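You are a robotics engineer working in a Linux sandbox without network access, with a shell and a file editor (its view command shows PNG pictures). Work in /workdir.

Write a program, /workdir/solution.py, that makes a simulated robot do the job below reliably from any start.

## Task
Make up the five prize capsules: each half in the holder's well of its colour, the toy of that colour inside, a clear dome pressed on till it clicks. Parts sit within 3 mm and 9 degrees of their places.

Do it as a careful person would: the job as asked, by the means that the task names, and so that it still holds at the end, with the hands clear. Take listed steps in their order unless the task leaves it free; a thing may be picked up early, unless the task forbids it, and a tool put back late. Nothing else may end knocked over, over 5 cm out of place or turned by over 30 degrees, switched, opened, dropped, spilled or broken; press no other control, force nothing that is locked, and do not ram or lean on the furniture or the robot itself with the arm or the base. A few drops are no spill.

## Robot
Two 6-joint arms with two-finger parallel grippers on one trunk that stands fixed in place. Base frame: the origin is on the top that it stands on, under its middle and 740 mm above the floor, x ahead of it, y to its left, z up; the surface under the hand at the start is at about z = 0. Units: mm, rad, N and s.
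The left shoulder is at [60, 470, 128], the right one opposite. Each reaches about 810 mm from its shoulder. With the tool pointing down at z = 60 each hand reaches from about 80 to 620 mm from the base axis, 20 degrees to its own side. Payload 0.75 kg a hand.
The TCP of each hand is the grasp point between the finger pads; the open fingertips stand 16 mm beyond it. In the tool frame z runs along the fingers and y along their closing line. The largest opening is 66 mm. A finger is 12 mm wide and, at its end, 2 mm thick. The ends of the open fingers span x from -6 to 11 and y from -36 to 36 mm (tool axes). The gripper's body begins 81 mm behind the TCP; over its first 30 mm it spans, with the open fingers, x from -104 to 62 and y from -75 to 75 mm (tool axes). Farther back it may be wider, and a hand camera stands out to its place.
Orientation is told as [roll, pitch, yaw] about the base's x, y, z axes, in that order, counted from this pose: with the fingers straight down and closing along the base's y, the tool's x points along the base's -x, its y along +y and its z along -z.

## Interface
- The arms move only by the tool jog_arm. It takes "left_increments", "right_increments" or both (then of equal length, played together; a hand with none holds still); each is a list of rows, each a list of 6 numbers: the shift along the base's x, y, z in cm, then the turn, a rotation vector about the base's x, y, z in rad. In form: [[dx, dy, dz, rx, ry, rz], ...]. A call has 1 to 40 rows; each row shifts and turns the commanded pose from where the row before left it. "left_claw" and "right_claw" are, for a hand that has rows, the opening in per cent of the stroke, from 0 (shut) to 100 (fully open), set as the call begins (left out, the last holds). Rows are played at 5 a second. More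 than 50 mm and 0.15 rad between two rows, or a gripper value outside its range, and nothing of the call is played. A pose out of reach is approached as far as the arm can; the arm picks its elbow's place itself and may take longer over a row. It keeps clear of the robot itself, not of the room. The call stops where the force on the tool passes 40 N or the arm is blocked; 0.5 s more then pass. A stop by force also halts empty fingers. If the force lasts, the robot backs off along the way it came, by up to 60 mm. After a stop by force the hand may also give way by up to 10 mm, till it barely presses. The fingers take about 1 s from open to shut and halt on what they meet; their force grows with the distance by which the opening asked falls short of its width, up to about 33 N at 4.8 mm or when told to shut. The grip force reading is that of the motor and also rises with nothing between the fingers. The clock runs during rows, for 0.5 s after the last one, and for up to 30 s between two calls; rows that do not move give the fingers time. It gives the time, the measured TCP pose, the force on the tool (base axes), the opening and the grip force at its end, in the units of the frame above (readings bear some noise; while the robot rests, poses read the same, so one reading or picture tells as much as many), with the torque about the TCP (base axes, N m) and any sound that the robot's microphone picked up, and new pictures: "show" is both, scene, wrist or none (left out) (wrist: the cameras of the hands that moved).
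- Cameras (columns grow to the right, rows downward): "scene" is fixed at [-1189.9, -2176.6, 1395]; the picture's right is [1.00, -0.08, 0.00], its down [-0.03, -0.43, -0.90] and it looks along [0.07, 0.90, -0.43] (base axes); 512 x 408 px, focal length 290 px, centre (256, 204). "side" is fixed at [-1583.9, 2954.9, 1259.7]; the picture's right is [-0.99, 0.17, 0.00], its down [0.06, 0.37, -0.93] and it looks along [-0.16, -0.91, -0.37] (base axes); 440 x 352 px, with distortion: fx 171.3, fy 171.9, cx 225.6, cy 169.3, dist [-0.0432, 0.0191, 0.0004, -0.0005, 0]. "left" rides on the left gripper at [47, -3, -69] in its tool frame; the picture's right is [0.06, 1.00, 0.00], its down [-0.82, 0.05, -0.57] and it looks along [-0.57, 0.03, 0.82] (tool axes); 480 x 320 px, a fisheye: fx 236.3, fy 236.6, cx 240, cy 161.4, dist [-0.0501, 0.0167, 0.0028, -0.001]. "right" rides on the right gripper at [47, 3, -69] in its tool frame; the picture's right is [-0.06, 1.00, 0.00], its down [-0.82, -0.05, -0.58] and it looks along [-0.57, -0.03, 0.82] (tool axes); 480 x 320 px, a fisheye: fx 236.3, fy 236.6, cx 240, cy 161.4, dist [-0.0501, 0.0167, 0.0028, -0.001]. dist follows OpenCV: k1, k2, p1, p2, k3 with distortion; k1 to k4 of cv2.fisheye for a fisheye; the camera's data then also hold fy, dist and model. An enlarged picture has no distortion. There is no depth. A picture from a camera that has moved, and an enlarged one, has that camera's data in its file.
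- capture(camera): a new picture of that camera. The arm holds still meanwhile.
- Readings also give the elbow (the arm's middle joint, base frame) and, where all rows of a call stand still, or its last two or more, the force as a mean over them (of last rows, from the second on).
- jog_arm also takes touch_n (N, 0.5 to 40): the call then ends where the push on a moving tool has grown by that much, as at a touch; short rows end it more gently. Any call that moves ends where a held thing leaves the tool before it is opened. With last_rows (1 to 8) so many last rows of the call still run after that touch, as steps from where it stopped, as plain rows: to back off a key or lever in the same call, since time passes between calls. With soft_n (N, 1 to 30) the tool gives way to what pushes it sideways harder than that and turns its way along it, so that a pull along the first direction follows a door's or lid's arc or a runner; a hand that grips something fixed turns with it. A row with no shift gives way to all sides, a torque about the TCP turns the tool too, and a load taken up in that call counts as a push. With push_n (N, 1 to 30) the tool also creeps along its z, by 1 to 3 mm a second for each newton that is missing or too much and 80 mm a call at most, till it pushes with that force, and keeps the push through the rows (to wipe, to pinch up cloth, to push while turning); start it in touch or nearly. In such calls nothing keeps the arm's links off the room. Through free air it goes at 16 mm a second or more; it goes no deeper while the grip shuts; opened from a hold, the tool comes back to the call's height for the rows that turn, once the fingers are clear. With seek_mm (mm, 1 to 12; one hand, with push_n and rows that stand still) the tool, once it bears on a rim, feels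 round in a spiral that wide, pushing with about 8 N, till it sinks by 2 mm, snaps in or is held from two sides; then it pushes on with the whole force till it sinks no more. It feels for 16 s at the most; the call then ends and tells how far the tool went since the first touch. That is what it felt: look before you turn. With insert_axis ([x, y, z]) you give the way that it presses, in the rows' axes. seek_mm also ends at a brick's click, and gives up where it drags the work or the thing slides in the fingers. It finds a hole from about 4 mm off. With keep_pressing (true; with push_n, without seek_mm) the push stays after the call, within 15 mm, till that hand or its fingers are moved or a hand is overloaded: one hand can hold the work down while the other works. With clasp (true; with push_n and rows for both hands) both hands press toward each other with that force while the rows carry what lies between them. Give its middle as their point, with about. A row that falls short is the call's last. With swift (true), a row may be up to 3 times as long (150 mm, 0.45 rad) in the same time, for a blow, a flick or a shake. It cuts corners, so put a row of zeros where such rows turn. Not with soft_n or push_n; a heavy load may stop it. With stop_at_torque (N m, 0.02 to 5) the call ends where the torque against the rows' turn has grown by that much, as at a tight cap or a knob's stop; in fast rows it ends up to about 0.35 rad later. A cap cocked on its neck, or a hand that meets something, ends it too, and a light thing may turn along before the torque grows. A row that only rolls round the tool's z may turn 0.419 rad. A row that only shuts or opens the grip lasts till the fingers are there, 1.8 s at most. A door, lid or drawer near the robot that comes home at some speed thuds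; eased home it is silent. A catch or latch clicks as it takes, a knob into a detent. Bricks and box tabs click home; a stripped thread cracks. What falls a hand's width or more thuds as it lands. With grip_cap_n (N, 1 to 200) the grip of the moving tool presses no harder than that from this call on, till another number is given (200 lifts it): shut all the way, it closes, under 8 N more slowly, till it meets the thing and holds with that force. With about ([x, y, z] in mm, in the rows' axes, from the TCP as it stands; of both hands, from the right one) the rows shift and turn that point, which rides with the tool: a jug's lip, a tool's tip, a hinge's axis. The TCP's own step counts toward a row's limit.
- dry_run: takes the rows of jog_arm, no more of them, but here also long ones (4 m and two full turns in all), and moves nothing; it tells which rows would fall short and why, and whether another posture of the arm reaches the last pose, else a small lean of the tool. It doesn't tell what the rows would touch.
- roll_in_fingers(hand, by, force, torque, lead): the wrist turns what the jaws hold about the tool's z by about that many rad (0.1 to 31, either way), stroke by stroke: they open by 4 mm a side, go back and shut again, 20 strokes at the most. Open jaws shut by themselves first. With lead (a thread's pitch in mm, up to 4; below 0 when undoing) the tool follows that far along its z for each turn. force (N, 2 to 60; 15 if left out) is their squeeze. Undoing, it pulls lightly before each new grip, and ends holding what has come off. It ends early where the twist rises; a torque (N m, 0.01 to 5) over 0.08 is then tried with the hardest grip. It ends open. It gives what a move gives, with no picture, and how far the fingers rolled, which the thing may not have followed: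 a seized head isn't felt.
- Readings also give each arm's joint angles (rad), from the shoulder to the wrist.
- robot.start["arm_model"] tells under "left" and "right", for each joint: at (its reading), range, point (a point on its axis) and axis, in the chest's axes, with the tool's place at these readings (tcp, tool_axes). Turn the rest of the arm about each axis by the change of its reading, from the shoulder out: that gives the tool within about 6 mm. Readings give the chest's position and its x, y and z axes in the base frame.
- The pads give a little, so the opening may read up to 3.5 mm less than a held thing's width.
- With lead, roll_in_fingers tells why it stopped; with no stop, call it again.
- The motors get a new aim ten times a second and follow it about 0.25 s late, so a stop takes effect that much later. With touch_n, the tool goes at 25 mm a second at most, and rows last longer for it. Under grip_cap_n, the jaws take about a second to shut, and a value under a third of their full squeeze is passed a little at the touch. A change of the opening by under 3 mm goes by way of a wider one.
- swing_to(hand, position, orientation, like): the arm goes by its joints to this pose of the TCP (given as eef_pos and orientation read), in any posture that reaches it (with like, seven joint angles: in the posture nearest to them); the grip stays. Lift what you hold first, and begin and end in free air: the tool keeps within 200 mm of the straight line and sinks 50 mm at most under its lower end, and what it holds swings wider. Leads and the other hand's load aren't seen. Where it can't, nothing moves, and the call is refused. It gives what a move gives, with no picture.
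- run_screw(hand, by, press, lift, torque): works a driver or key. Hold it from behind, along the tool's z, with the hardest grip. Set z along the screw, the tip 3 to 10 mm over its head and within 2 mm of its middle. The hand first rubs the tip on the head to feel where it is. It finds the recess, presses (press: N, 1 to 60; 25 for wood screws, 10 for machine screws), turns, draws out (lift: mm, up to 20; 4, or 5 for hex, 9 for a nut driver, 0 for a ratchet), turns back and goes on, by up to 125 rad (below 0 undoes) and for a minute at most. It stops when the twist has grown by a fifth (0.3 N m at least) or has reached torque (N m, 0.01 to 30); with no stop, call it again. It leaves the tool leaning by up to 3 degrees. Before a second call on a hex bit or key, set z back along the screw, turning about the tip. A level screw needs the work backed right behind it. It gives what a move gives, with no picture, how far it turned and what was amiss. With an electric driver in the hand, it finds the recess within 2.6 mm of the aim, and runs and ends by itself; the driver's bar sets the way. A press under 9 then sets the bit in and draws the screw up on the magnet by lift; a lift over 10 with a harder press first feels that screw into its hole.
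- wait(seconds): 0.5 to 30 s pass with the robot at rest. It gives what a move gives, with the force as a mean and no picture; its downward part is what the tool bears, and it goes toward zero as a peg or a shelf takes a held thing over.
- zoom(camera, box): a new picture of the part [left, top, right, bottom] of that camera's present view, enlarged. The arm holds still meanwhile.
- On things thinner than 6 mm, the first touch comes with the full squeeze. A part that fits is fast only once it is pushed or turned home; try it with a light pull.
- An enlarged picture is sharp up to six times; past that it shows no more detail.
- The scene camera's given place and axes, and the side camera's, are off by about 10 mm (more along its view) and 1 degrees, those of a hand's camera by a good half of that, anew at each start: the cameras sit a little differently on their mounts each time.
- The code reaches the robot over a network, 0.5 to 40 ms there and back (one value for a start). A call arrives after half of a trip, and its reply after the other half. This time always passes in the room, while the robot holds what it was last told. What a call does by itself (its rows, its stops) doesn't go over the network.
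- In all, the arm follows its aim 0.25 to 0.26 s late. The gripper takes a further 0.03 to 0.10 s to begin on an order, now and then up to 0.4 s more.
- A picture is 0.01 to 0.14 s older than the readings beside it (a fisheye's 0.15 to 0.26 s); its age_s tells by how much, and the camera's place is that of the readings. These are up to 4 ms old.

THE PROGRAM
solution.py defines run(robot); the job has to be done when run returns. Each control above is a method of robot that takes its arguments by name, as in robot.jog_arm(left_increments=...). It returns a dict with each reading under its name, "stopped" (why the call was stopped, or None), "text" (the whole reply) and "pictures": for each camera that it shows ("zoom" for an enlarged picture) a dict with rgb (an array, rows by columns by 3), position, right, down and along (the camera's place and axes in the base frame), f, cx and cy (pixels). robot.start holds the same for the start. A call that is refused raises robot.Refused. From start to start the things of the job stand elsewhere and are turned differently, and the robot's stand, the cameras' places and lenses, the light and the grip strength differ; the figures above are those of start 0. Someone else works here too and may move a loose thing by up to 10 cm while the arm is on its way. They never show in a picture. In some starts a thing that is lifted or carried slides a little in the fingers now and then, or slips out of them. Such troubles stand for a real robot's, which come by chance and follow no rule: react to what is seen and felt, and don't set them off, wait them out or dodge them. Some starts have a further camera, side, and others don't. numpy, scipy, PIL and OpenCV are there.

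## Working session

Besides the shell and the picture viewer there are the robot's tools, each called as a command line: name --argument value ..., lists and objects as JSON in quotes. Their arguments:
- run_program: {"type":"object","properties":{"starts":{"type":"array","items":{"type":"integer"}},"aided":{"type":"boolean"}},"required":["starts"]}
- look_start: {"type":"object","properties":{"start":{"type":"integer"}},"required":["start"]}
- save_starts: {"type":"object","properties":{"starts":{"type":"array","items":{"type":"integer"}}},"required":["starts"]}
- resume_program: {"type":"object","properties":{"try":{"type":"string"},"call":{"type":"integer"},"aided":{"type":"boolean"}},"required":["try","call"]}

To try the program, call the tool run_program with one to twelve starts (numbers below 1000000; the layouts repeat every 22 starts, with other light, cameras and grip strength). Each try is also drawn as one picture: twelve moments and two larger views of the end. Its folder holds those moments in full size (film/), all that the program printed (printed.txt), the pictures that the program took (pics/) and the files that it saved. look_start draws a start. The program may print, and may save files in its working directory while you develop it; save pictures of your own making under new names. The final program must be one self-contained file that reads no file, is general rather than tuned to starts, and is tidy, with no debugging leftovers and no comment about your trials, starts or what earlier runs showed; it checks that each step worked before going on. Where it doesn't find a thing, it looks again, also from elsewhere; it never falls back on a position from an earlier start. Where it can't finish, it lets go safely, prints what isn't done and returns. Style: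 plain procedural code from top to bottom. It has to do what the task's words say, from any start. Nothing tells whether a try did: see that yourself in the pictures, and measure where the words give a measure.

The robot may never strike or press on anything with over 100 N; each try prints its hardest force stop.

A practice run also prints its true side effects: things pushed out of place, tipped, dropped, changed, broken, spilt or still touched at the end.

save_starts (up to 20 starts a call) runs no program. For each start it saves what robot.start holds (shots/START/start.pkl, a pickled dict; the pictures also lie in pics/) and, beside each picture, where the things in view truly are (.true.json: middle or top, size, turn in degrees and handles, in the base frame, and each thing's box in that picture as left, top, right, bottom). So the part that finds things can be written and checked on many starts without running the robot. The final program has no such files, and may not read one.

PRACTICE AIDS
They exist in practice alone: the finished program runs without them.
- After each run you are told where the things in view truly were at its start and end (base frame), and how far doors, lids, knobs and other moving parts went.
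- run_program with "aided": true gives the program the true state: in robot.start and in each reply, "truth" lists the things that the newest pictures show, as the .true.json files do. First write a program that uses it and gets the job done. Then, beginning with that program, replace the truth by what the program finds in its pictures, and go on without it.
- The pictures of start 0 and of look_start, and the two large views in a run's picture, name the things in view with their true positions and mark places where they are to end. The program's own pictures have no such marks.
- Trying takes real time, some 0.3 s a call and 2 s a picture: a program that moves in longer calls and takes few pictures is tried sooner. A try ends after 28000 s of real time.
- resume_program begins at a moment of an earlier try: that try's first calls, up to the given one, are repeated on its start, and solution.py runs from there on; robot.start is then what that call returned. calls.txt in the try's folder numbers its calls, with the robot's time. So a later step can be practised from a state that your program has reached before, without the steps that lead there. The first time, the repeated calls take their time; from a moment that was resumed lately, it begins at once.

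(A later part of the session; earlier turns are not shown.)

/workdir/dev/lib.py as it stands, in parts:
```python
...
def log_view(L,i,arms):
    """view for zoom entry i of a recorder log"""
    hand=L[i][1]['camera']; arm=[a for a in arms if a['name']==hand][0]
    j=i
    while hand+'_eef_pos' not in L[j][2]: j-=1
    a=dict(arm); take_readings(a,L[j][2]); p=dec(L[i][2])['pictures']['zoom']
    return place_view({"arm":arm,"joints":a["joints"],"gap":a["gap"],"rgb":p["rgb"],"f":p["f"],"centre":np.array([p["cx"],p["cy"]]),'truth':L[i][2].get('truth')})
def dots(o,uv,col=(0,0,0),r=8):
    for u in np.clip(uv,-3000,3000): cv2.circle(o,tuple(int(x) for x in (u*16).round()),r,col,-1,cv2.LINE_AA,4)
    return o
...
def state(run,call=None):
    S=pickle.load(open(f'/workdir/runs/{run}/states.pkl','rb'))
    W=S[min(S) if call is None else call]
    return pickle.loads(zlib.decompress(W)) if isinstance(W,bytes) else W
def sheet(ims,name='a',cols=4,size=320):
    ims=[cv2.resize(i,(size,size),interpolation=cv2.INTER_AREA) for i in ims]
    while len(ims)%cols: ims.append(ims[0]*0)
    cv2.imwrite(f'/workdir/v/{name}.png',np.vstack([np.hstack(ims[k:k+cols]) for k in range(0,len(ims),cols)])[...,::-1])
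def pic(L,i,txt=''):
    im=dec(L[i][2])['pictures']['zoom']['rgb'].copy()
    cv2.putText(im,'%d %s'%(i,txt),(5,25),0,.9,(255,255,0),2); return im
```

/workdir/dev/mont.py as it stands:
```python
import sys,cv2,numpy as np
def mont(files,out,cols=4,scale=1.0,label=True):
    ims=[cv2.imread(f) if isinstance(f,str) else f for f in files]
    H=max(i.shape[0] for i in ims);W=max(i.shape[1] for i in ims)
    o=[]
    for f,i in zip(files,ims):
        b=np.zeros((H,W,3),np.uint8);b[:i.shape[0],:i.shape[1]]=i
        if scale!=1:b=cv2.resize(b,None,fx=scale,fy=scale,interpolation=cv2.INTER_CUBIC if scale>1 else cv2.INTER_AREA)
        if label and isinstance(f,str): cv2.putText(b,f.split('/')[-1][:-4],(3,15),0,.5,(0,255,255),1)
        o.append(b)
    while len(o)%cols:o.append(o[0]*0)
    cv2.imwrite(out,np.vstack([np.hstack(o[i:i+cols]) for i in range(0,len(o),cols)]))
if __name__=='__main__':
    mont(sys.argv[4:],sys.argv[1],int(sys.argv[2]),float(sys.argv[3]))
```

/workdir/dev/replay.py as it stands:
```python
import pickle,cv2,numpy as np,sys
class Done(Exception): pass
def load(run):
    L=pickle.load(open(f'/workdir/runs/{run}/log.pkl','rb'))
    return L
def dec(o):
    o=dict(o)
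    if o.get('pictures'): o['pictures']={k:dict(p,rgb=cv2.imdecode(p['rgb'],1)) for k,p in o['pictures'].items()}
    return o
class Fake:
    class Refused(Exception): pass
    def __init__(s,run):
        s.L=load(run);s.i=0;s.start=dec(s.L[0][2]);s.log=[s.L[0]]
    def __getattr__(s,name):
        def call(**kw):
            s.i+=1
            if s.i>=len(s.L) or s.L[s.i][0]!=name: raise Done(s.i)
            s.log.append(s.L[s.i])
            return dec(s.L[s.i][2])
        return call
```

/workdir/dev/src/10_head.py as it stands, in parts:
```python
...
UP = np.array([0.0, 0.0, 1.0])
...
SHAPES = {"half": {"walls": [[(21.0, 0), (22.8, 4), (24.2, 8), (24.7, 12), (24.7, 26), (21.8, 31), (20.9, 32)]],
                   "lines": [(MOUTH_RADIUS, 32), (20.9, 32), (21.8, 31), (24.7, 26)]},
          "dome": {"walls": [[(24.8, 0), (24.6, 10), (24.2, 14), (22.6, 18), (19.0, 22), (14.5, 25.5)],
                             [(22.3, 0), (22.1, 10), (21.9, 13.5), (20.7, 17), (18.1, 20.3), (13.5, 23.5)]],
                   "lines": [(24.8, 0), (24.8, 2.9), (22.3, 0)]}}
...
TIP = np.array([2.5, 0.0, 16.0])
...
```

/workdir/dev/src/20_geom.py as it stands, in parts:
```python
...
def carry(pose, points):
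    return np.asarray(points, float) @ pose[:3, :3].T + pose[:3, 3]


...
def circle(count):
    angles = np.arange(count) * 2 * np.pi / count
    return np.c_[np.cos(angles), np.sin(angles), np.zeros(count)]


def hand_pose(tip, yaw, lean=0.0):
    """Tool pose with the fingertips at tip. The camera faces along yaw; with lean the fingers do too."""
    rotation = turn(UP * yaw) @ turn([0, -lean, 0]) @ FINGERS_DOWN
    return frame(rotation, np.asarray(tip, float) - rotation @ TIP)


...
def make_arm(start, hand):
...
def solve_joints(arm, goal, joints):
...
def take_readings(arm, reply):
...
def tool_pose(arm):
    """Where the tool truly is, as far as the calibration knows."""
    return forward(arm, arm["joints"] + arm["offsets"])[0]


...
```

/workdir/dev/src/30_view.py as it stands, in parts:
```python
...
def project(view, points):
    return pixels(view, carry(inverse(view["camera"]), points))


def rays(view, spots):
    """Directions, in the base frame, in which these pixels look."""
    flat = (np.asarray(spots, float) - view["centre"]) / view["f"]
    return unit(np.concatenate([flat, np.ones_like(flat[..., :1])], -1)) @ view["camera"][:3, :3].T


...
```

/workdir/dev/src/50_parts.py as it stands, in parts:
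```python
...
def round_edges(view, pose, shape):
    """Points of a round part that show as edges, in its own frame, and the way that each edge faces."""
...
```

```bash
cd /workdir/dev && ./dl 016_start5 415 470 210; cat > t30.py <<'E'
exec(open('lib.py').read())
run,a,b=sys.argv[1],int(sys.argv[2]),int(sys.argv[3])
L=load(run); arms=state(run)['arms']
for i in range(a,b+1):
    n,kw,o=L[i]
    if n!='jog_arm': print(i,n); continue
    h='left' if 'left_increments' in kw else 'right'
    arm=[x for x in arms if x['name']==h][0]; take_readings(arm,o)
    r=np.array(kw[h+'_increments'])
    print(i,h[0],len(r),(r.sum(0)*[10,10,10,57,57,57]).round(1),{k[-7:]:round(v,1) for k,v in kw.items() if 'incr' not in k},'tip',carry(tool_pose(arm),TIP).round(1),'F',o[h+'_wrist_force'],'gap',o[h+'_finger_gap'],'q',arm['joints'].round(2),str(o['stopped'])[:50] if o['stopped'] else '')
E
python3 t30.py 016_start5 432 445
```

```text
[415] fit_round -> 0.53 P[337.3,-12.3,12.]tilt0.9 d [-0.6,-1.,0.6]
[415] is_seated -> True [337.9,-11.3,15.4] ((half [340.,-13.,28.] -149.00 0) (frog [337.,-14.,25.] -29.00 0))
[415] fit_part -> True
[415] fit_part ========= toy blue t=0
[415] plan_grip -> [247.1,232.8,0.] left lean 0.00 twist 0.00 True 0.00
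[420] measure_part -> True [248.1,232.7,0.] (( die [251.,233.,10.] -14.00 0))
[420] plan_grip -> [248.1,232.7,0.] left lean 0.00 twist -0.90 True 0.49
[425] settle -> [0.1,-0.5,1.2] spare 273
[427] measure_part -> True [247.6,230.9,0.] (( die [251.,233.,10.] -14.00 0))
[429] ends_of_held_toy -> [-10.3,13.7]
[430] grip_part -> left True {kind=toy colour=blue hold=P[2.1,0.,27.6]tilt0.3 gap=18.20 missed=0 ends=[-10.3,13.7]}
[433] ends_of_held_toy -> [-9.9,13.6]
[433] measure_held -> True P[2.,0.,27.6]tilt0.3
[434] fit_round -> 0.47 P[334.3,52.8,11.4]tilt0.0 d [-0.4,-0.6,-0.6]
[434] see_seat -> [-0.4,-0.6,-0.6]
[439] settle -> [0.3,-0.6,-0.2] spare 72
[439] lower_to -> [-0.3,0.6,0.2]
[440]    ! stopped in row 9 (left hand): the force on the tool changed by as much as was asked; the commanded pose now lies on the row's line | heard None
[440] press_down -> 7.00 P[344.,55.6,39.4]tilt0.9 [334.3,52.8,25.7]
[443] ends_of_held_toy -> [1.7,33.6]
[443] measure_held -> False P[2.,0.,27.6]tilt0.3
[444] fit_round -> 0.37 P[337.9,49.8,11.]tilt0.0 d [3.2,-3.6,-1.]
[444] see_seat -> None
[446] ends_of_held_toy -> [1.7,33.8]
[446] measure_held -> False P[2.,0.,27.6]tilt0.3
[447] fit_round -> 0.28 P[334.7,51.4,11.2]tilt0.0 d [0.,-2.,-0.8]
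[447] see_seat -> None
[447] find_holder_again
[451] ends_of_held_toy -> [1.5,33.8]
[451] measure_held -> False P[2.,0.,27.6]tilt0.3
[452] fit_round -> 0.41 P[336.4,50.3,14.]tilt0.0 d [1.8,-2.4,2.]
[452] see_seat -> None
[454] ends_of_held_toy -> [1.7,33.8]
[454] measure_held -> False P[2.,0.,27.6]tilt0.3
[455] fit_round -> 0.39 P[340.6,51.3,8.8]tilt0.0 d [6.,-1.4,-3.2]
[455] see_seat -> None
[455] find_holder_again
[460] ends_of_held_toy -> [1.7,33.9]
[460] measure_held -> False P[2.,0.,27.6]tilt0.3
[461] fit_round -> 0.36 P[336.5,45.6,10.8]tilt0.0 d [2.2,-7.4,-1.2]
[461] see_seat -> None
[461] fit_part TROUBLE it could not be lined up with its well
[461] put_down
[465] ends_of_held_toy -> [1.7,33.8]
[465] measure_held -> False P[2.,0.,27.6]tilt0.3
[467] press_down -> 7.00 P[215.,-48.4,-4.2]tilt0.3 [215.,-50.,0.]
[470] fit_part ========= toy blue t=600
[470] plan_grip -> [215.,-50.,0.] left lean 0.00 twist 0.00 True 0.00
432 l 15 [ 127.5 -205.3  -14.9   -0.4   -1.    47.3] {} tip [378.7  27.9  58.5] F [-5.9, 8.1, -0.7] gap 18.2 q [ 0.98  0.78  0.88 -0.08  1.49 -0.02] 
433 zoom
434 zoom
435 l 3 [-45.3  26.8  14.2  -2.2   0.3  -0.3] {} tip [341.4  50.7  78. ] F [7.8, -8.7, 8.6] gap 18.2 q [ 1.    0.55  1.22 -0.06  1.33  0.02] 
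436 l 3 [ -8.3   3.2 -21.9   2.5   1.7  -0.8] {} tip [340.4  54.2  69.8] F [8.3, -5.1, 12.0] gap 18.8 q [ 1.    0.56  1.24 -0.06  1.32  0.02] 
437 l 3 [-5.5 -2.5 -8.9  0.3  0.6 -1. ] {} tip [333.3  54.1  58.4] F [4.8, -1.9, 11.1] gap 18.5 q [ 1.01  0.57  1.25 -0.06  1.31  0.01] 
438 l 2 [ 0.5 -0.8  0.  -0.2 -0.1 -0. ] {} tip [333.2  54.4  57.5] F [3.9, 1.2, 10.9] gap 18.2 q [ 1.01  0.58  1.25 -0.06  1.31  0.01] 
439 l 2 [ 0.5 -0.8  0.  -0.2 -0.1 -0. ] {} tip [333.7  53.7  57.2] F [5.2, -2.9, 13.9] gap 18.2 q [ 1.01  0.58  1.25 -0.06  1.31  0.01] 
440 l 11 [ -0.8   0.9 -23.8   0.1   0.2   0.4] {'touch_n': 7.0} tip [343.5  56.1  50.9] F [-3.0, 5.0, -0.2] gap 18.2 q [ 0.99  0.58  1.27 -0.06  1.27  0.01] stopped in row 9 (left hand): the force on the too
441 l 6 [ 1.1 -1.3 32.8 -0.7 -0.5  0.2] {} tip [343.2  55.3  70.9] F [-0.6, 0.2, -2.5] gap 18.2 q [ 1.    0.57  1.22 -0.06  1.34  0.01] 
442 l 5 [ 35.1 -25.7 -13.5   1.    0.9   0.2] {} tip [379.   27.6  72.7] F [-6.4, 8.8, -2.2] gap 18.2 q [ 0.97  0.75  0.89 -0.06  1.48 -0.03] 
443 zoom
444 zoom
445 l 5 [-22.2 -19.   -6.3   0.3   0.4  -0.3] {} tip [356.1   8.7  65.8] F [-4.0, 8.5, -1.9] gap 18.2 q [ 1.02  0.77  0.87 -0.06  1.49  0.02] 
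```

```bash
cd /workdir/dev && cat > t31.py <<'E'
exec(open('lib.py').read())
run='016_start5'
L=load(run); arms=state(run)['arms']
last=None
for i,(n,kw,o) in enumerate(L):
    for t in o.get('truth') or []:
        if 'half' in t['name'] and np.hypot(t['centre'][0]-336,t['centre'][1]-53)<25:
            s=(t['centre'],t['tilt'])
            if s!=last: print(i,s); last=s
F=pickle.load(open(f'../runs/{run}/fits.pkl','rb'))
ims=[]
for n,kind,g,play,axes,r in F:
    if n in (434,444,447,452):
        v=log_view(L,n,arms); p,_=round_edges(v,r[0],SHAPES[kind]); ims.append(dots(pic(L,n),project(v,carry(r[0],p)),(255,255,0),14))
sheet(ims,cols=2,size=480)
E
python3 t31.py; grep -n "half blue" -A16 ../runs/016_start5/dbg.txt | cut -c1-170 | head -30
```

```text
157 ([335.0, 54.0, 77.0], 1)
158 ([335.0, 55.0, 60.0], 1)
159 ([336.0, 53.0, 51.0], 1)
160 ([334.0, 56.0, 42.0], 1)
161 ([334.0, 56.0, 44.0], 1)
162 ([336.0, 52.0, 46.0], 1)
163 ([336.0, 53.0, 31.0], 1)
164 ([336.0, 53.0, 28.0], 0)
435 ([330.0, 57.0, 42.0], 49)
436 ([333.0, 54.0, 38.0], 48)
437 ([334.0, 52.0, 35.0], 44)
438 ([334.0, 52.0, 35.0], 43)
439 ([334.0, 52.0, 35.0], 42)
440 ([338.0, 52.0, 33.0], 32)
441 ([340.0, 50.0, 33.0], 23)
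539 ([335.0, 62.0, 43.0], 51)
540 ([339.0, 63.0, 43.0], 54)
541 ([339.0, 62.0, 43.0], 53)
542 ([340.0, 61.0, 43.0], 52)
543 ([340.0, 61.0, 42.0], 53)
544 ([340.0, 61.0, 42.0], 54)
546 ([340.0, 60.0, 42.0], 53)
547 ([339.0, 60.0, 41.0], 52)
548 ([339.0, 60.0, 41.0], 51)
549 ([338.0, 58.0, 39.0], 47)
550 ([337.0, 53.0, 28.0], 0)
560 ([336.0, 54.0, 28.0], 1)
561 ([336.0, 53.0, 28.0], 0)
562 ([336.0, 54.0, 28.0], 0)
733 ([336.0, 54.0, 28.0], 2)
734 ([336.0, 53.0, 28.0], 0)
735 ([336.0, 54.0, 29.0], 3)
736 ([337.0, 52.0, 28.0], 0)
737 ([334.0, 56.0, 37.0], 2)
738 ([338.0, 53.0, 28.0], 0)
2: ((half pink [277.,414.]) (toy blue [247.,233.]) (dome 0.04 [165.,537.]) (dome 0.08 [405.,384.]) (half green [482.,272.]) (toy yellow [515.,96.]) (toy green [547.,-12.]
3-[64] fit_part ========= half red t=89
4-[64] plan_grip -> [140.4,-200.8,0.] right lean 0.00 twist 0.00 True 0.00
5-[67] fit_round -> 0.68 P[139.7,-199.4,-0.4]tilt0.0 d [-0.6,-2.,-0.4]
6-[67] measure_part -> True [139.7,-199.4,-0.] ((half [141.,-199.,16.] 131.00 0))
7-[67] plan_grip -> [139.7,-199.4,-0.] right lean 0.00 twist 0.00 True 0.00
8-[70] settle -> [-0.,0.,-0.6] spare 290
9-[72] fit_round -> 0.68 P[140.1,-199.6,-0.8]tilt0.0 d [0.4,-0.2,-0.8]
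10-[72] measure_part -> True [140.1,-199.6,-0.] ((half [141.,-199.,16.] 131.00 0))
11-[74] grip_part -> right True {kind=half colour=red hold=P[1.8,0.,32.4]tilt0.0 gap=48.20 missed=0}
12-[78] fit_round -> 0.66 P[389.4,-118.9,37.7]tilt1.2 d [-0.1,-0.4,-0.4]
13-[78] fit_round -> 0.66 P[389.4,-118.9,37.7]tilt1.2 d [-0.1,-0.4,-0.4]
14-[78] measure_held -> True P[2.2,-0.2,32.8]tilt0.9
15-[79] see_seat -> [0.2,0.,0.9]
16-[84] settle -> [0.3,-0.1,0.7] spare 141
17-[84] lower_to -> [-0.3,0.2,-0.7]
18-[85] press_down -> 7.00 P[347.9,-145.1,12.3]tilt0.1 [346.7,-144.8,12.9]
--
60:[141] fit_part ========= half blue t=0
61-[141] plan_grip -> [446.4,59.,0.] left lean 0.07 twist 0.00 True 0.92
62-[144] fit_round -> 0.66 P[446.2,61.7,-0.2]tilt0.0 d [-1.,1.6,-0.2]
63-[144] measure_part -> True [446.2,61.7,-0.] ((half [448.,62.,16.] -64.00 0))
64-[144] plan_grip -> [446.2,61.7,-0.] left lean 0.07 twist 0.00 True 0.80
65-[149] settle -> [-0.7,0.3,-2.5] spare 34
66-[151] fit_round -> 0.67 P[446.2,61.9,0.4]tilt0.0 d [0.,0.2,0.4]
67-[151] measure_part -> True [446.2,61.9,0.] ((half [448.,62.,16.] -64.00 0))
68-[153] grip_part -> left True {kind=half colour=blue hold=P[6.4,0.,36.7]tilt4.1 gap=46.80 missed=0}
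69-[155] fit_round -> 0.62 P[406.7,49.5,56.8]tilt1.2 d [0.3,-0.,0.2]
70-[155] fit_round -> 0.62 P[406.7,49.5,56.8]tilt1.2 d [0.3,-0.,0.2]
71-[155] measure_held -> True P[6.2,0.2,36.5]tilt4.2
```

View /workdir/v/a.png

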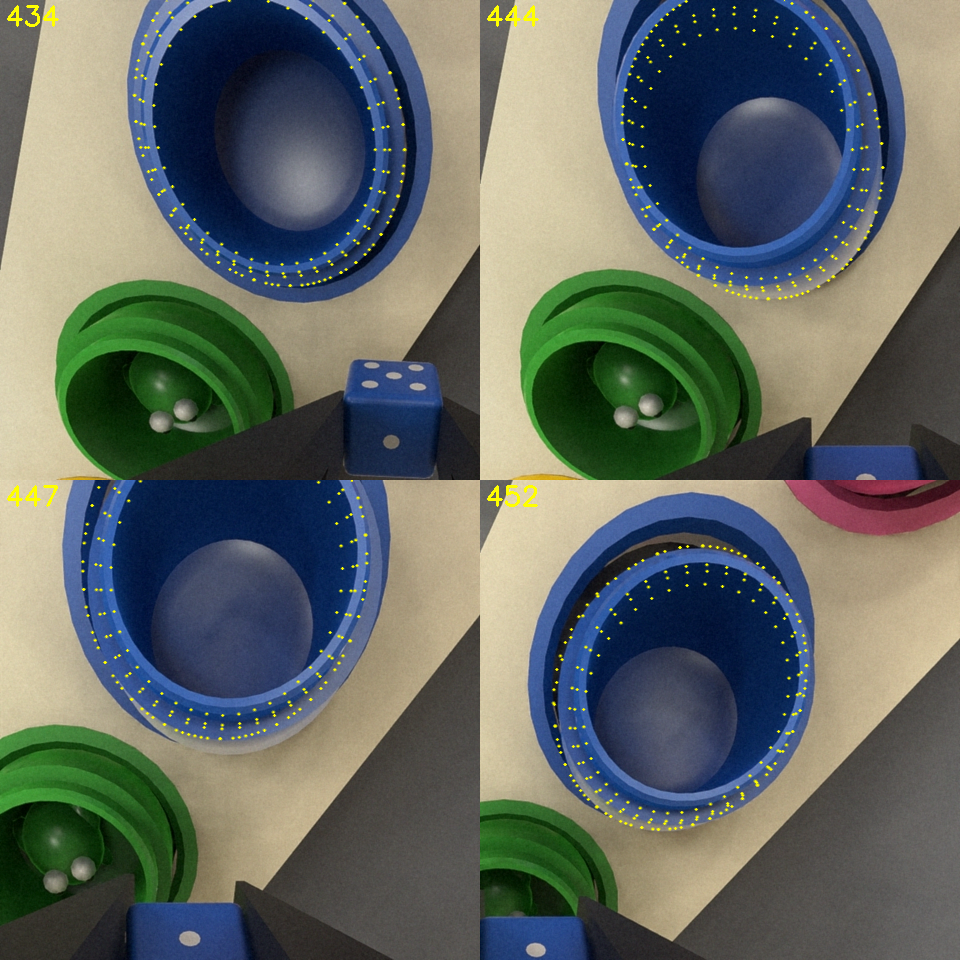

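```bash
cd /workdir/dev && cat > t32.py <<'E'
exec(open('lib.py').read())
import json
st=pickle.load(open('../shots/0/start.pkl','rb'))
m=st['arm_model']['left']; print(np.array(m['range'])); print(np.array(m['point'])); print(np.array(m['axis']))
arm=make_arm(st,'left'); print(arm['stretch'],arm['wrist'])
for d in (60,80,100,120,140,160,200,300,400):
    for z in (5,60,140):
        p=hand_pose([60+d*.7,470-d*.714,z],-0.795); q=solve_joints(arm,p,arm['joints']); print(d,z,q.round(2),end='   ')
    print()
out=[]
for s in range(22):
    T={}
    for c in ('scene','side','left','right'):
        try: d=json.load(open(f'../shots/{s}/pics/000_{c}.true.json'))
        except Exception: continue
        for t in (d if isinstance(d,list) else d['things']): T[(t['name'],tuple(t['centre']))]=t
    P=[(k[0][-4:],np.array(k[1][:2])) for k in T if k[0].startswith(('toy','capsule half','capsule dome'))]
    ds=sorted((min(np.hypot(*(p-[60,470])),np.hypot(*(p-[60,-470]))).round(),n,tuple(p)) for n,p in P)
    d0=sorted((np.hypot(*p).round(),n) for n,p in P)
    H=[t for k,t in T.items() if 'holder' in k[0]][0]
    print(s,len(P),ds[0],ds[-1],d0[0],'holder',H['centre'][:2],H['yaw'],[ (k[0][:7],k[1][:2]) for k in T if not k[0].startswith(('toy','capsule'))])
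E
python3 t32.py | sed 's/np.float64//g'
```

```text
[[-3.05  3.05]
 [-1.82  1.22]
 [ 0.    0.  ]
 [ 0.03  3.11]
 [-3.05  3.05]
 [-1.83  2.2 ]
 [-3.05  3.05]]
[[ 60.  470.  -48. ]
 [ 60.  470.    0. ]
 [ 60.  470.    0. ]
 [113.3 407.3 294.6]
 [238.9 259.5 343.4]
 [301.7 185.6 367.7]
 [300.4 186.7 263. ]]
[[ 0.    0.   -1.  ]
 [ 0.76  0.65  0.  ]
 [ 0.    0.    0.  ]
 [ 0.76  0.65  0.  ]
 [-0.63  0.74 -0.24]
 [ 0.76  0.65 -0.  ]
 [ 0.01 -0.01  1.  ]]
605.8597483211347 199.72536143414536
60 5 [ 0.8  -0.94  2.97 -0.    1.11  0.  ]   60 60 [ 0.8  -1.06  2.8  -0.    1.4   0.  ]   60 140 [ 0.8  -1.08  2.54 -0.    1.68  0.  ]   
80 5 [ 0.8  -0.79  2.93 -0.    1.    0.  ]   80 60 [ 0.8  -0.94  2.77 -0.    1.31  0.  ]   80 140 [ 0.8  -0.99  2.52 -0.    1.61  0.  ]   
100 5 [ 0.8  -0.66  2.88 -0.    0.92  0.  ]   100 60 [ 0.8  -0.83  2.74 -0.    1.24  0.  ]   100 140 [ 0.8  -0.9   2.49 -0.    1.55  0.  ]   
120 5 [ 0.8  -0.55  2.83 -0.    0.87  0.  ]   120 60 [ 0.8  -0.72  2.69 -0.    1.17  0.  ]   120 140 [ 0.8  -0.81  2.46 -0.    1.5   0.  ]   
140 5 [ 0.8  -0.46  2.77 -0.    0.83  0.  ]   140 60 [ 0.8  -0.63  2.65 -0.    1.12  0.  ]   140 140 [ 0.8  -0.73  2.42 -0.    1.45  0.  ]   
160 5 [ 0.8  -0.37  2.71 -0.    0.8   0.  ]   160 60 [ 0.8  -0.54  2.6  -0.    1.08  0.  ]   160 140 [ 0.8  -0.65  2.38 -0.    1.41  0.  ]   
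200 5 [ 0.8  -0.22  2.59 -0.    0.78  0.  ]   200 60 [ 0.8  -0.38  2.48 -0.    1.04  0.  ]   200 140 [ 0.8  -0.5   2.28 -0.    1.36  0.  ]   
300 5 [ 0.8   0.07  2.24 -0.    0.83 -0.  ]   300 60 [ 0.8  -0.05  2.16 -0.    1.03 -0.  ]   300 140 [ 0.8  -0.15  1.99 -0.    1.31 -0.  ]   
400 5 [ 0.8   0.34  1.84 -0.    0.97 -0.  ]   400 60 [ 0.8   0.25  1.77 -0.    1.13 -0.  ]   400 140 [ 0.8   0.17  1.6  -0.    1.38 -0.  ]   
0 15 ((235.0), 'half', ((225.0), (303.0))) ((596.0), 'dome', ((531.0), (-104.0))) ((303.0), 'duck') holder [317.0, 51.0] -91.0 []
1 14 ((319.0), 'half', ((331.0), (301.0))) ((582.0), 'dome', ((489.0), (-77.0))) ((178.0), 'dome') holder [310.0, 5.0] 86.0 [('leaflet', (714.0, 65.0))]
2 15 ((153.0), 'dome', ((212.0), (484.0))) ((621.0), 'dome', ((541.0), (78.0))) ((178.0), 'half') holder [315.0, 70.0] -90.0 []
3 15 ((235.0), ' car', ((169.0), (262.0))) ((602.0), ' pig', ((522.0), (-84.0))) ((129.0), 'frog') holder [258.0, 71.0] -89.0 []
4 15 ((187.0), 'frog', ((154.0), (308.0))) ((537.0), 'duck', ((520.0), (-192.0))) ((139.0), ' pig') holder [280.0, 33.0] -89.0 []
5 15 ((226.0), 'half', ((279.0), (416.0))) ((674.0), 'frog', ((554.0), (-12.0))) ((222.0), 'dome') holder [341.0, -13.0] 93.0 []
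6 14 ((248.0), 'frog', ((296.0), (-394.0))) ((593.0), ' car', ((488.0), (-59.0))) ((156.0), 'half') holder [255.0, 47.0] -93.0 [('leaflet', (662.0, 103.0))]
7 14 ((182.0), 'dome', ((101.0), (-293.0))) ((564.0), 'half', ((485.0), (99.0))) ((141.0), 'dome') holder [363.0, -47.0] 1.0 [('leaflet', (655.0, -5.0))]
8 15 ((166.0), 'dome', ((205.0), (390.0))) ((618.0), ' pig', ((461.0), (0.0))) ((115.0), 'half') holder [264.0, 91.0] -94.0 []
9 14 ((307.0), 'duck', ((301.0), (-280.0))) ((586.0), 'dome', ((605.0), (-256.0))) ((134.0), 'half') holder [280.0, -67.0] -90.0 [('leaflet', (645.0, 37.0))]
10 15 ((190.0), 'half', ((74.0), (-281.0))) ((591.0), 'dome', ((483.0), (-57.0))) ((259.0), ' car') holder [133.0, -15.0] 94.0 []
11 15 ((215.0), 'half', ((186.0), (296.0))) ((637.0), 'dome', ((522.0), (31.0))) ((262.0), 'half') holder [163.0, 64.0] -77.0 []
12 12 ((170.0), 'dome', ((137.0), (318.0))) ((530.0), 'dome', ((438.0), (98.0))) ((310.0), 'duck') holder [205.0, 73.0] -95.0 [('leaflet', (612.0, 51.0))]
13 15 ((163.0), 'half', ((178.0), (358.0))) ((548.0), 'half', ((377.0), (23.0))) ((93.0), 'half') holder [266.0, 106.0] -90.0 []
14 14 ((140.0), 'half', ((139.0), (355.0))) ((599.0), 'duck', ((506.0), (70.0))) ((200.0), ' pig') holder [278.0, 74.0] -93.0 [('leaflet', (669.0, 70.0))]
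15 14 ((209.0), 'half', ((162.0), (-288.0))) ((592.0), 'dome', ((472.0), (-45.0))) ((154.0), ' die') holder [275.0, 34.0] -81.0 [('leaflet', (636.0, 26.0))]
16 15 ((205.0), 'half', ((161.0), (292.0))) ((579.0), ' car', ((545.0), (-154.0))) ((194.0), ' pig') holder [318.0, 77.0] 86.0 []
17 14 ((171.0), 'half', ((112.0), (-307.0))) ((619.0), 'frog', ((533.0), (70.0))) ((327.0), 'half') holder [239.0, 44.0] 90.0 [('leaflet', (681.0, -78.0))]
18 14 ((211.0), 'dome', ((265.0), (419.0))) ((620.0), ' die', ((488.0), (21.0))) ((161.0), ' pig') holder [357.0, 37.0] -89.0 [('leaflet', (687.0, 83.0))]
19 15 ((296.0), 'half', ((230.0), (-228.0))) ((639.0), 'dome', ((530.0), (-37.0))) ((152.0), 'half') holder [315.0, 20.0] -90.0 []
20 15 ((189.0), 'dome', ((116.0), (-290.0))) ((566.0), 'dome', ((486.0), (-98.0))) ((270.0), 'half') holder [295.0, 110.0] -90.0 []
21 15 ((286.0), 'half', ((290.0), (300.0))) ((682.0), ' die', ((575.0), (-23.0))) ((207.0), 'duck') holder [297.0, -22.0] -93.0 []
```

```bash
cd /workdir/dev && cat > t33.py <<'E'
exec(open('lib.py').read())
run='016_start9'
L=load(run); arms=state(run)['arms']
ims=[]
for n in (418,422,424,419):
    v=log_view(L,n,arms); im=pic(L,n); im=np.clip(im.astype(float)*1.6,0,255).astype(np.uint8)
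    for r,h,c in ((50,0,(255,255,0)),(50,40,(255,0,0)),(40,80,(0,255,0)),(25,150,(0,255,255)),(25,300,(255,0,255))):
        dots(im,project(v,circle(40)*r+UP*h),c,14)
    ims.append(im); print(v['camera'][:3,3])
sheet(ims,cols=2,size=480)
E
python3 t33.py; ./dl 016_start9 414 430 200
```

```text
[  46.75 -129.67  108.09]
[  41.16 -136.37  250.3 ]
[  46.7  -122.27  120.16]
[  46.75 -129.67  108.09]
[414] fit_round -> 0.56 P[280.2,-131.2,11.6]tilt0.9 d [0.6,0.2,-0.4]
[414] is_seated -> True [279.6,-131.4,16.] ((half [281.,-133.,28.] 33.00 0) ( die [281.,-131.,26.] 22.00 0))
[414] fit_part -> True
[414] fit_part ========= toy pink t=0
[414] plan_grip -> [42.9,-99.9,0.] right lean 0.56 twist 0.80 False 14.27
[419] measure_part -> False [42.9,-99.9,0.] ()
[419] look_round [42.9,-99.9,0.]
[422] fit_part TROUBLE it is not where it was seen
[422] fit_part ========= toy pink t=0
[422] plan_grip -> [43.,-101.1,0.] right lean 0.42 twist 0.40 False 23.31
[425] measure_part -> False [43.,-101.1,0.] (( pig [44.,-103.,10.] -106.00 0))
[425] look_round [43.,-101.1,0.]
[427] fit_part TROUBLE it is not where it was seen
[427] fit_part ========= toy pink t=0
[427] plan_grip -> [43.1,-101.3,0.] right lean 0.42 twist 0.40 False 23.72
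```

View /workdir/v/a.png

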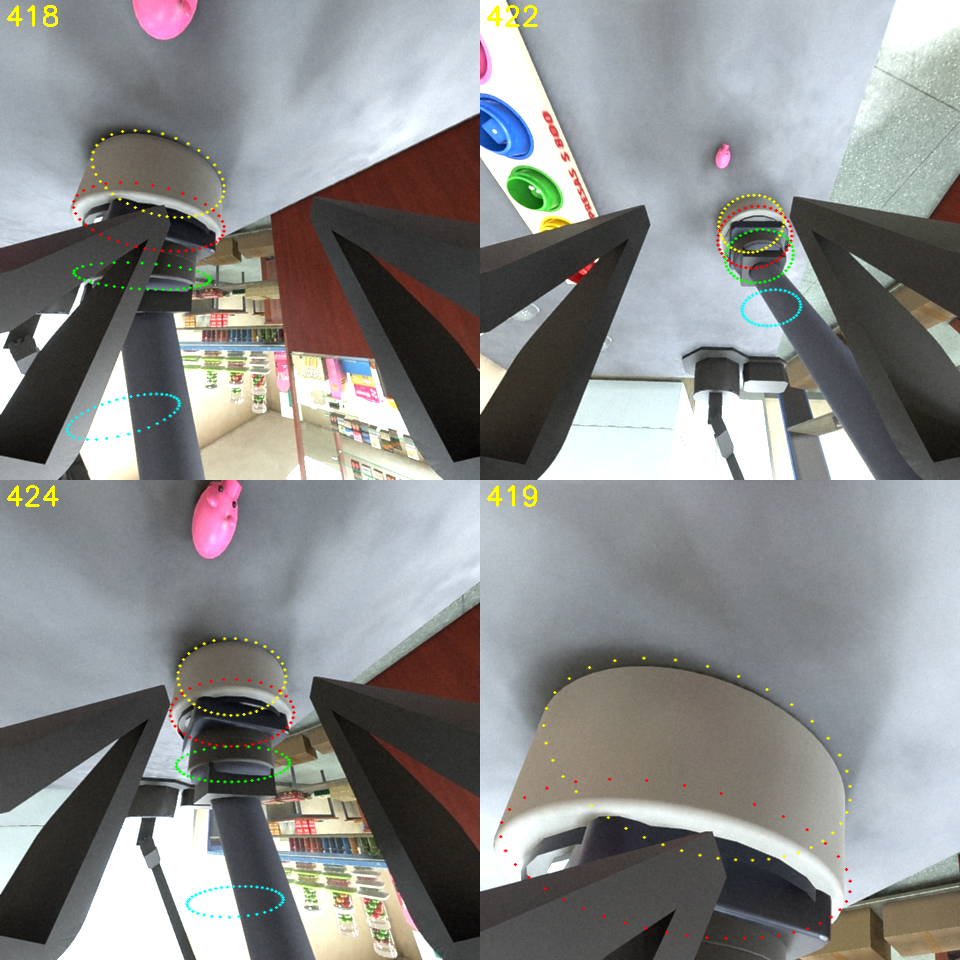

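```bash
cd /workdir/dev && cat > t34.py <<'E'
exec(open('lib.py').read())
run='016_start9'
L=load(run); arms=state(run)['arms']
def ony(v,uv,y=0):
    o=v['camera'][:3,3]; d=rays(v,np.array(uv,float)); return o+d*((y-o[1])/d[...,1:2])
v=log_view(L,422,arms); print(ony(v,[[262,285],[300,283],[330,370],[375,335],[415,470],[470,440]]))
v=log_view(L,424,arms); print(ony(v,[[195,320],[275,318],[213,322],[265,320],[235,470],[310,470]]))
E
python3 t34.py; python3 t22.py 016_start5 016_start8 016_start9 016_start10 | cut -c1-200; cat t22.py
```

```text
[[ 22.55   0.   122.63]
 [-15.99   0.   119.26]
 [-16.25   0.   196.45]
 [-59.65   0.   172.07]
 [-40.02   0.   237.17]
 [-75.57   0.   226.74]]
[[ 25.64   0.   102.2 ]
 [-32.53   0.    99.45]
 [ 14.16   0.   103.12]
 [-23.94   0.   101.03]
 [  0.44   0.   168.44]
 [-42.77   0.   175.85]]
_start5 207 right toy car tipz 9.22 9.01 gap 31.10 31.10 lean 0 dyaw -62 F -0.30
_start5 229 right toy car tipz 8.98 8.87 gap 13.40 13.40 lean 0 dyaw 1 F 1.00
_start5 267 left toy duck tipz 12.59 14.88 gap 13.40 13.40 lean 20 dyaw 9 F 1.20
_start5 290 right toy duck tipz 12.07 11.85 gap 12.60 12.30 lean 0 dyaw -3 F -0.20
_start5 322 right toy frog tipz 5.79 3.89 gap 19.90 19.60 lean 32 dyaw -12 F 2.20
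_start5 343 right toy frog tipz 5.97 6.07 gap 17.90 0.00 lean 0 dyaw -9 F 2.10
_start5 359 right toy frog tipz 3.04 3.02 gap 20.20 0.00 lean 0 dyaw -15 F 0.40
_start5 375 right toy frog tipz 5.47 4.29 gap 19.30 0.00 lean 0 dyaw 12 F 0.80
_start5 391 right toy frog tipz 4.74 4.33 gap 21.30 21.30 lean 0 dyaw -71 F -0.90
_start5 428 left toy die tipz 11.76 11.56 gap 18.20 18.20 lean 0 dyaw -89 F 2.30
_start5 483 left toy die tipz 11.43 11.12 gap 18.20 18.20 lean 1 dyaw 88 F 1.50
_start5 523 left toy die tipz 13.85 11.97 gap 18.20 18.20 lean 0 dyaw -89 F 2.70
_start5 577 right toy pig tipz 10.82 8.44 gap 15.10 15.10 lean 0 dyaw 15 F 0.30
_start5 601 left toy pig tipz 8.26 8.37 gap 15.10 15.10 lean 0 dyaw 8 F 0.50
_start8 240 right toy pig tipz 10.33 10.02 gap 14.30 14.30 lean 20 dyaw -4 F 0.40
_start8 263 right toy pig tipz 9.87 9.76 gap 14.70 14.70 lean 3 dyaw -4 F 1.40
_start8 292 left toy die tipz 12.76 12.53 gap 18.30 18.30 lean 0 dyaw 88 F 2.40
_start8 325 left toy frog tipz 4.19 4.67 gap 19.60 0.00 lean 1 dyaw 14 F 1.60
_start8 343 left toy frog tipz 4.48 4.17 gap 19.60 17.60 lean 0 dyaw -21 F 4.10
_start8 373 left toy duck tipz 10.78 9.08 gap 15.40 15.60 lean 0 dyaw -40 F 2.10
_start8 408 right toy car tipz 9.82 9.50 gap 13.60 13.60 lean 1 dyaw 3 F -1.00
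_start8 432 left toy car tipz 11.07 11.63 gap 28.80 4.40 lean 5 dyaw 67 F 5.60
_start8 452 left toy car tipz 8.85 8.85 gap 30.80 30.80 lean 4 dyaw 66 F 1.00
_start8 475 left toy car tipz 9.08 4.83 gap 15.20 15.20 lean 1 dyaw -1 F -1.60
_start9 210 right toy car tipz 10.79 10.58 gap 28.20 28.20 lean 0 dyaw 89 F 2.30
_start9 234 left toy car tipz 10.48 10.54 gap 13.30 13.30 lean 0 dyaw 1 F 4.80
_start9 266 right toy duck tipz 10.68 10.26 gap 14.90 14.90 lean 0 dyaw -4 F -1.00
_start9 295 right toy frog tipz 5.22 8.39 gap 18.00 0.00 lean 1 dyaw 12 F 3.00
_start9 310 right toy frog tipz 4.77 2.47 gap 20.50 20.50 lean 0 dyaw 15 F -0.30
_start9 339 left toy die tipz 11.05 10.55 gap 18.30 18.30 lean 0 dyaw -89 F 0.20
_start9 361 left toy die tipz 12.91 12.31 gap 18.30 18.30 lean 0 dyaw 1 F 3.10
_start9 385 right toy die tipz 11.86 12.03 gap 18.30 18.30 lean 0 dyaw -0 F -0.50
start10 203 left toy pig tipz 42.27 42.27 gap 0.00 46.20 lean 2 dyaw -35 F 0.50
start10 218 left toy pig tipz 38.57 38.46 gap 0.00 45.60 lean 3 dyaw -32 F 0.60
start10 233 left toy pig tipz 35.48 34.88 gap 0.00 46.40 lean 6 dyaw -29 F 0.10
start10 249 left toy pig tipz 44.79 44.01 gap 0.00 46.20 lean 7 dyaw -26 F -0.10
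start10 265 left toy pig tipz 50.67 50.58 gap 0.00 45.80 lean 9 dyaw -24 F -0.70
start10 280 left toy pig tipz 44.33 44.02 gap 0.00 46.40 lean 9 dyaw -22 F -0.10
start10 296 left toy pig tipz 50.71 50.70 gap 0.00 46.20 lean 11 dyaw -20 F -0.30
start10 308 left toy die tipz 11.28 10.87 gap 18.10 18.10 lean 0 dyaw -89 F -0.50
start10 340 right toy frog tipz 5.72 5.00 gap 20.40 20.40 lean 0 dyaw 10 F 0.30
start10 381 right toy duck tipz 12.19 11.25 gap 14.50 14.50 lean 0 dyaw -10 F 3.20
start10 408 left toy car tipz 11.17 9.67 gap 14.10 14.10 lean 0 dyaw -0 F -0.80
start10 431 right toy car tipz 11.96 18.18 gap 0.00 45.60 lean 6 dyaw -66 F 7.30
start10 445 right toy car tipz 7.41 8.02 gap 30.70 30.70 lean 8 dyaw -57 F 0.90
start10 465 right toy car tipz 7.94 2.62 gap 15.10 15.10 lean 4 dyaw 2 F -1.10
exec(open('lib.py').read())
ims=[]
for run in sys.argv[1:]:
    L=load(run); arms=state(run)['arms']
    for i,(n,kw,o) in enumerate(L):
        if n=='jog_arm' and 'grip_cap_n' in kw:
            hand='left' if 'left_claw' in kw else 'right'; a=dict([a for a in arms if a['name']==hand][0])
            j=i-1
            while hand+'_eef_pos' not in L[j][2]: j-=1
            if L[j][2][hand+'_finger_gap']>55: continue
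            take_readings(a,L[j][2]); t0=carry(tool_pose(a),TIP); take_readings(a,o); t1=carry(tool_pose(a),TIP)
            tr=L[i-1][2].get('truth') or []
            t=min([t for t in tr if 'toy' in t['name']],key=lambda t:np.hypot(*(t['centre']-t0)[:2]),default=None)
            nxt=[k for k in range(i+1,i+4) if k<len(L) and L[k][0]=='jog_arm'][0]
            yaw=np.degrees(np.arctan2(-tool_pose(a)[1,0],-tool_pose(a)[0,0]))
            dbg(run[-7:],i,hand,t and t['name'],'tipz',t0[2],t1[2],'gap',o[hand+'_finger_gap'],L[nxt][2][hand+'_finger_gap'],'lean %.0f'%np.degrees(np.arccos(-tool_pose(a)[2,2])),t and 'dyaw %.0f'%((yaw-t['yaw']+90)%180-90),'F',o[hand+'_wrist_force'][2]-L[j][2][hand+'_wrist_force'][2])
            if L[nxt][2][hand+'_finger_gap']<5: ims+=[pic(L,i-1,run[-7:])]+([pic(L,i+1)] if L[i+1][0]=='zoom' else [pic(L,i-1)*0])
if ims: sheet(ims)
```

```bash
cd /workdir/dev && cat t23.py; python3 t23.py 015_start3 016_start5 016_start6 016_start8 016_start9 016_start10 016_start11 016_start12 | cut -c1-150; ls ../runs/016_start6 ../runs/016_start6/film; cat ../start0/pics/000_right.json | head -c 900
```

```text
exec(open('lib.py').read())
import re
for run in sys.argv[1:]:
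    L=load(run); T=open(f'../runs/{run}/dbg.txt').read().split('=========')
    for blk in T[1:]:
        if not blk.startswith(' toy'): continue
        m=re.search(r'\[(\d+)\] is_seated',blk)
        if not m: continue
        i=int(m.group(1)); col=blk.split()[1]
        g=re.findall(r'gap=([\d.]+)',blk)[-1]; hz=re.findall(r'hold=P\[(.*?)\]',blk)[-1]
        pd=re.findall(r'press_down -> \S+ P\[(.*?)\]tilt\S+ \[(.*?)\]',blk)[-1]; st=re.findall(r'settle -> \[(.*?)\]',blk)[-1]
        seat=eval(re.search(r'is_seated -> \w+ (\[.*?\])',blk).group(1))
        name={'red':'car','yellow':'duck','green':'frog','blue':'die','pink':'pig'}[col]
        tr=L[i][2]['truth']; t=[t for t in tr if name in t['name']]
        if not t: print(run,col,'not in view'); continue
        t=t[0]; h=min([h for h in tr if 'half' in h['name']],key=lambda h:np.hypot(*np.subtract(h['centre'],t['centre'])[:2]))
        print(run,name,'gap',g,'drop %.1f'%(eval(pd[1])[2]-eval(st)[2]-seat[2]),'off',np.subtract(t['centre'],h['centre'])[:2],'tilt',t['tilt'],'foot',t['foot_top_z'],re.findall(r'floor_detail -> (\S+)',blk))
015_start3 car gap 13.10 drop 6.2 off [ 0. -1.] tilt 0 foot [16.0, 34.0] ['0.45']
015_start3 duck gap 11.50 drop 2.8 off [-1. -1.] tilt 0 foot [16.0, 39.0] ['0.43']
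015_start3 frog gap 22.10 drop 20.7 off [ 1. -2.] tilt 0 foot [16.0, 34.0] ['0.44']
015_start3 die gap 18.40 drop 8.5 off [-1.  1.] tilt 0 foot [16.0, 35.0] ['0.34']
015_start3 pig gap 14.60 drop 7.7 off [ 1. -2.] tilt 0 foot [16.0, 37.0] ['0.46']
016_start5 car gap 13.40 drop 11.2 off [0. 0.] tilt 0 foot [16.0, 34.0] []
016_start5 duck gap 12.60 drop 3.7 off [-2.  0.] tilt 0 foot [16.0, 39.0] []
016_start5 frog gap 21.30 drop 17.2 off [-3. -1.] tilt 0 foot [16.0, 34.0] []
016_start5 die gap 18.20 drop 18.6 off [ 1. -2.] tilt 180 foot [16.0, 35.0] []
016_start5 pig gap 15.10 drop 11.6 off [1. 1.] tilt 0 foot [16.0, 37.0] []
016_start6 pig gap 14.60 drop 7.5 off [-2.  1.] tilt 0 foot [16.0, 37.0] []
016_start6 die gap 18.30 drop 15.4 off [0. 0.] tilt 0 foot [16.0, 35.0] []
016_start6 frog gap 21.10 drop 17.1 off [-3.  0.] tilt 0 foot [16.0, 34.0] []
016_start6 duck gap 13.90 drop 6.0 off [-1.  3.] tilt 0 foot [16.0, 39.0] []
016_start6 car gap 13.90 drop 9.0 off [1. 0.] tilt 0 foot [16.0, 34.0] []
016_start8 pig gap 14.70 drop 10.1 off [0. 1.] tilt 0 foot [16.0, 37.0] []
016_start8 die gap 18.30 drop 9.7 off [1. 1.] tilt 0 foot [16.0, 35.0] []
016_start8 frog gap 19.60 drop 19.7 off [ 2. -1.] tilt 0 foot [16.0, 34.0] []
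016_start8 duck gap 15.40 drop 8.3 off [1. 4.] tilt 0 foot [16.0, 39.0] []
016_start8 car gap 15.20 drop 12.2 off [ 0. -1.] tilt 0 foot [16.0, 34.0] []
016_start9 car gap 13.30 drop 4.5 off [0. 0.] tilt 0 foot [16.0, 34.0] []
016_start9 duck gap 14.90 drop 9.2 off [-1. -1.] tilt 0 foot [16.0, 39.0] []
016_start9 frog gap 20.50 drop 21.6 off [1. 2.] tilt 0 foot [16.0, 34.0] []
016_start9 die gap 18.30 drop 11.4 off [0. 2.] tilt 0 foot [16.0, 35.0] []
016_start10 die gap 18.10 drop 11.6 off [1. 0.] tilt 0 foot [16.0, 35.0] []
016_start10 frog gap 20.40 drop 16.9 off [-2. -1.] tilt 0 foot [16.0, 34.0] []
016_start10 duck gap 14.50 drop 9.2 off [-2. -1.] tilt 0 foot [16.0, 39.0] []
016_start10 car gap 15.10 drop 18.3 off [-1.  0.] tilt 0 foot [16.0, 34.0] []
016_start11 car gap 14.30 drop 9.0 off [1. 0.] tilt 0 foot [16.0, 34.0] []
016_start11 duck gap 12.00 drop 3.1 off [0. 0.] tilt 0 foot [16.0, 39.0] []
016_start11 frog gap 20.80 drop 19.9 off [-1.  1.] tilt 0 foot [16.0, 34.0] []
016_start11 pig gap 15.10 drop 12.6 off [0. 1.] tilt 0 foot [16.0, 37.0] []
016_start12 car gap 13.00 drop 4.7 off [-1.  1.] tilt 0 foot [16.0, 34.0] []
016_start12 duck gap 13.90 drop 7.3 off [0. 1.] tilt 0 foot [16.0, 39.0] []
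016_start12 die gap 18.00 drop 7.9 off [-1.  0.] tilt 0 foot [16.0, 35.0] []
016_start12 pig gap 15.10 drop 10.3 off [1. 3.] tilt 0 foot [16.0, 37.0] []
../runs/016_start6:
calls.txt
dbg.txt
film
film.png
fits.pkl
log.pkl
pics
printed.txt
solution.py
states.pkl

../runs/016_start6/film:
00_0s.png
01_39s.png
02_66s.png
03_109s.png
04_151s.png
05_189s.png
06_268s.png
07_335s.png
08_462s.png
09_634s.png
10_707s.png
11_796s.png
{"position": [300.2, -65.7, 284.1], "right": [0.0564, 0.9983, -0.0117], "down": [0.823, -0.0398, 0.5666], "along": [0.5652, -0.0415, -0.8239], "f": 236.3, "cx": 240.0, "cy": 161.4, "fy": 236.6, "dist": [-0.0501, 0.0167, 0.0028, -0.001], "model": "fisheye", "age_s": 0.179}
```

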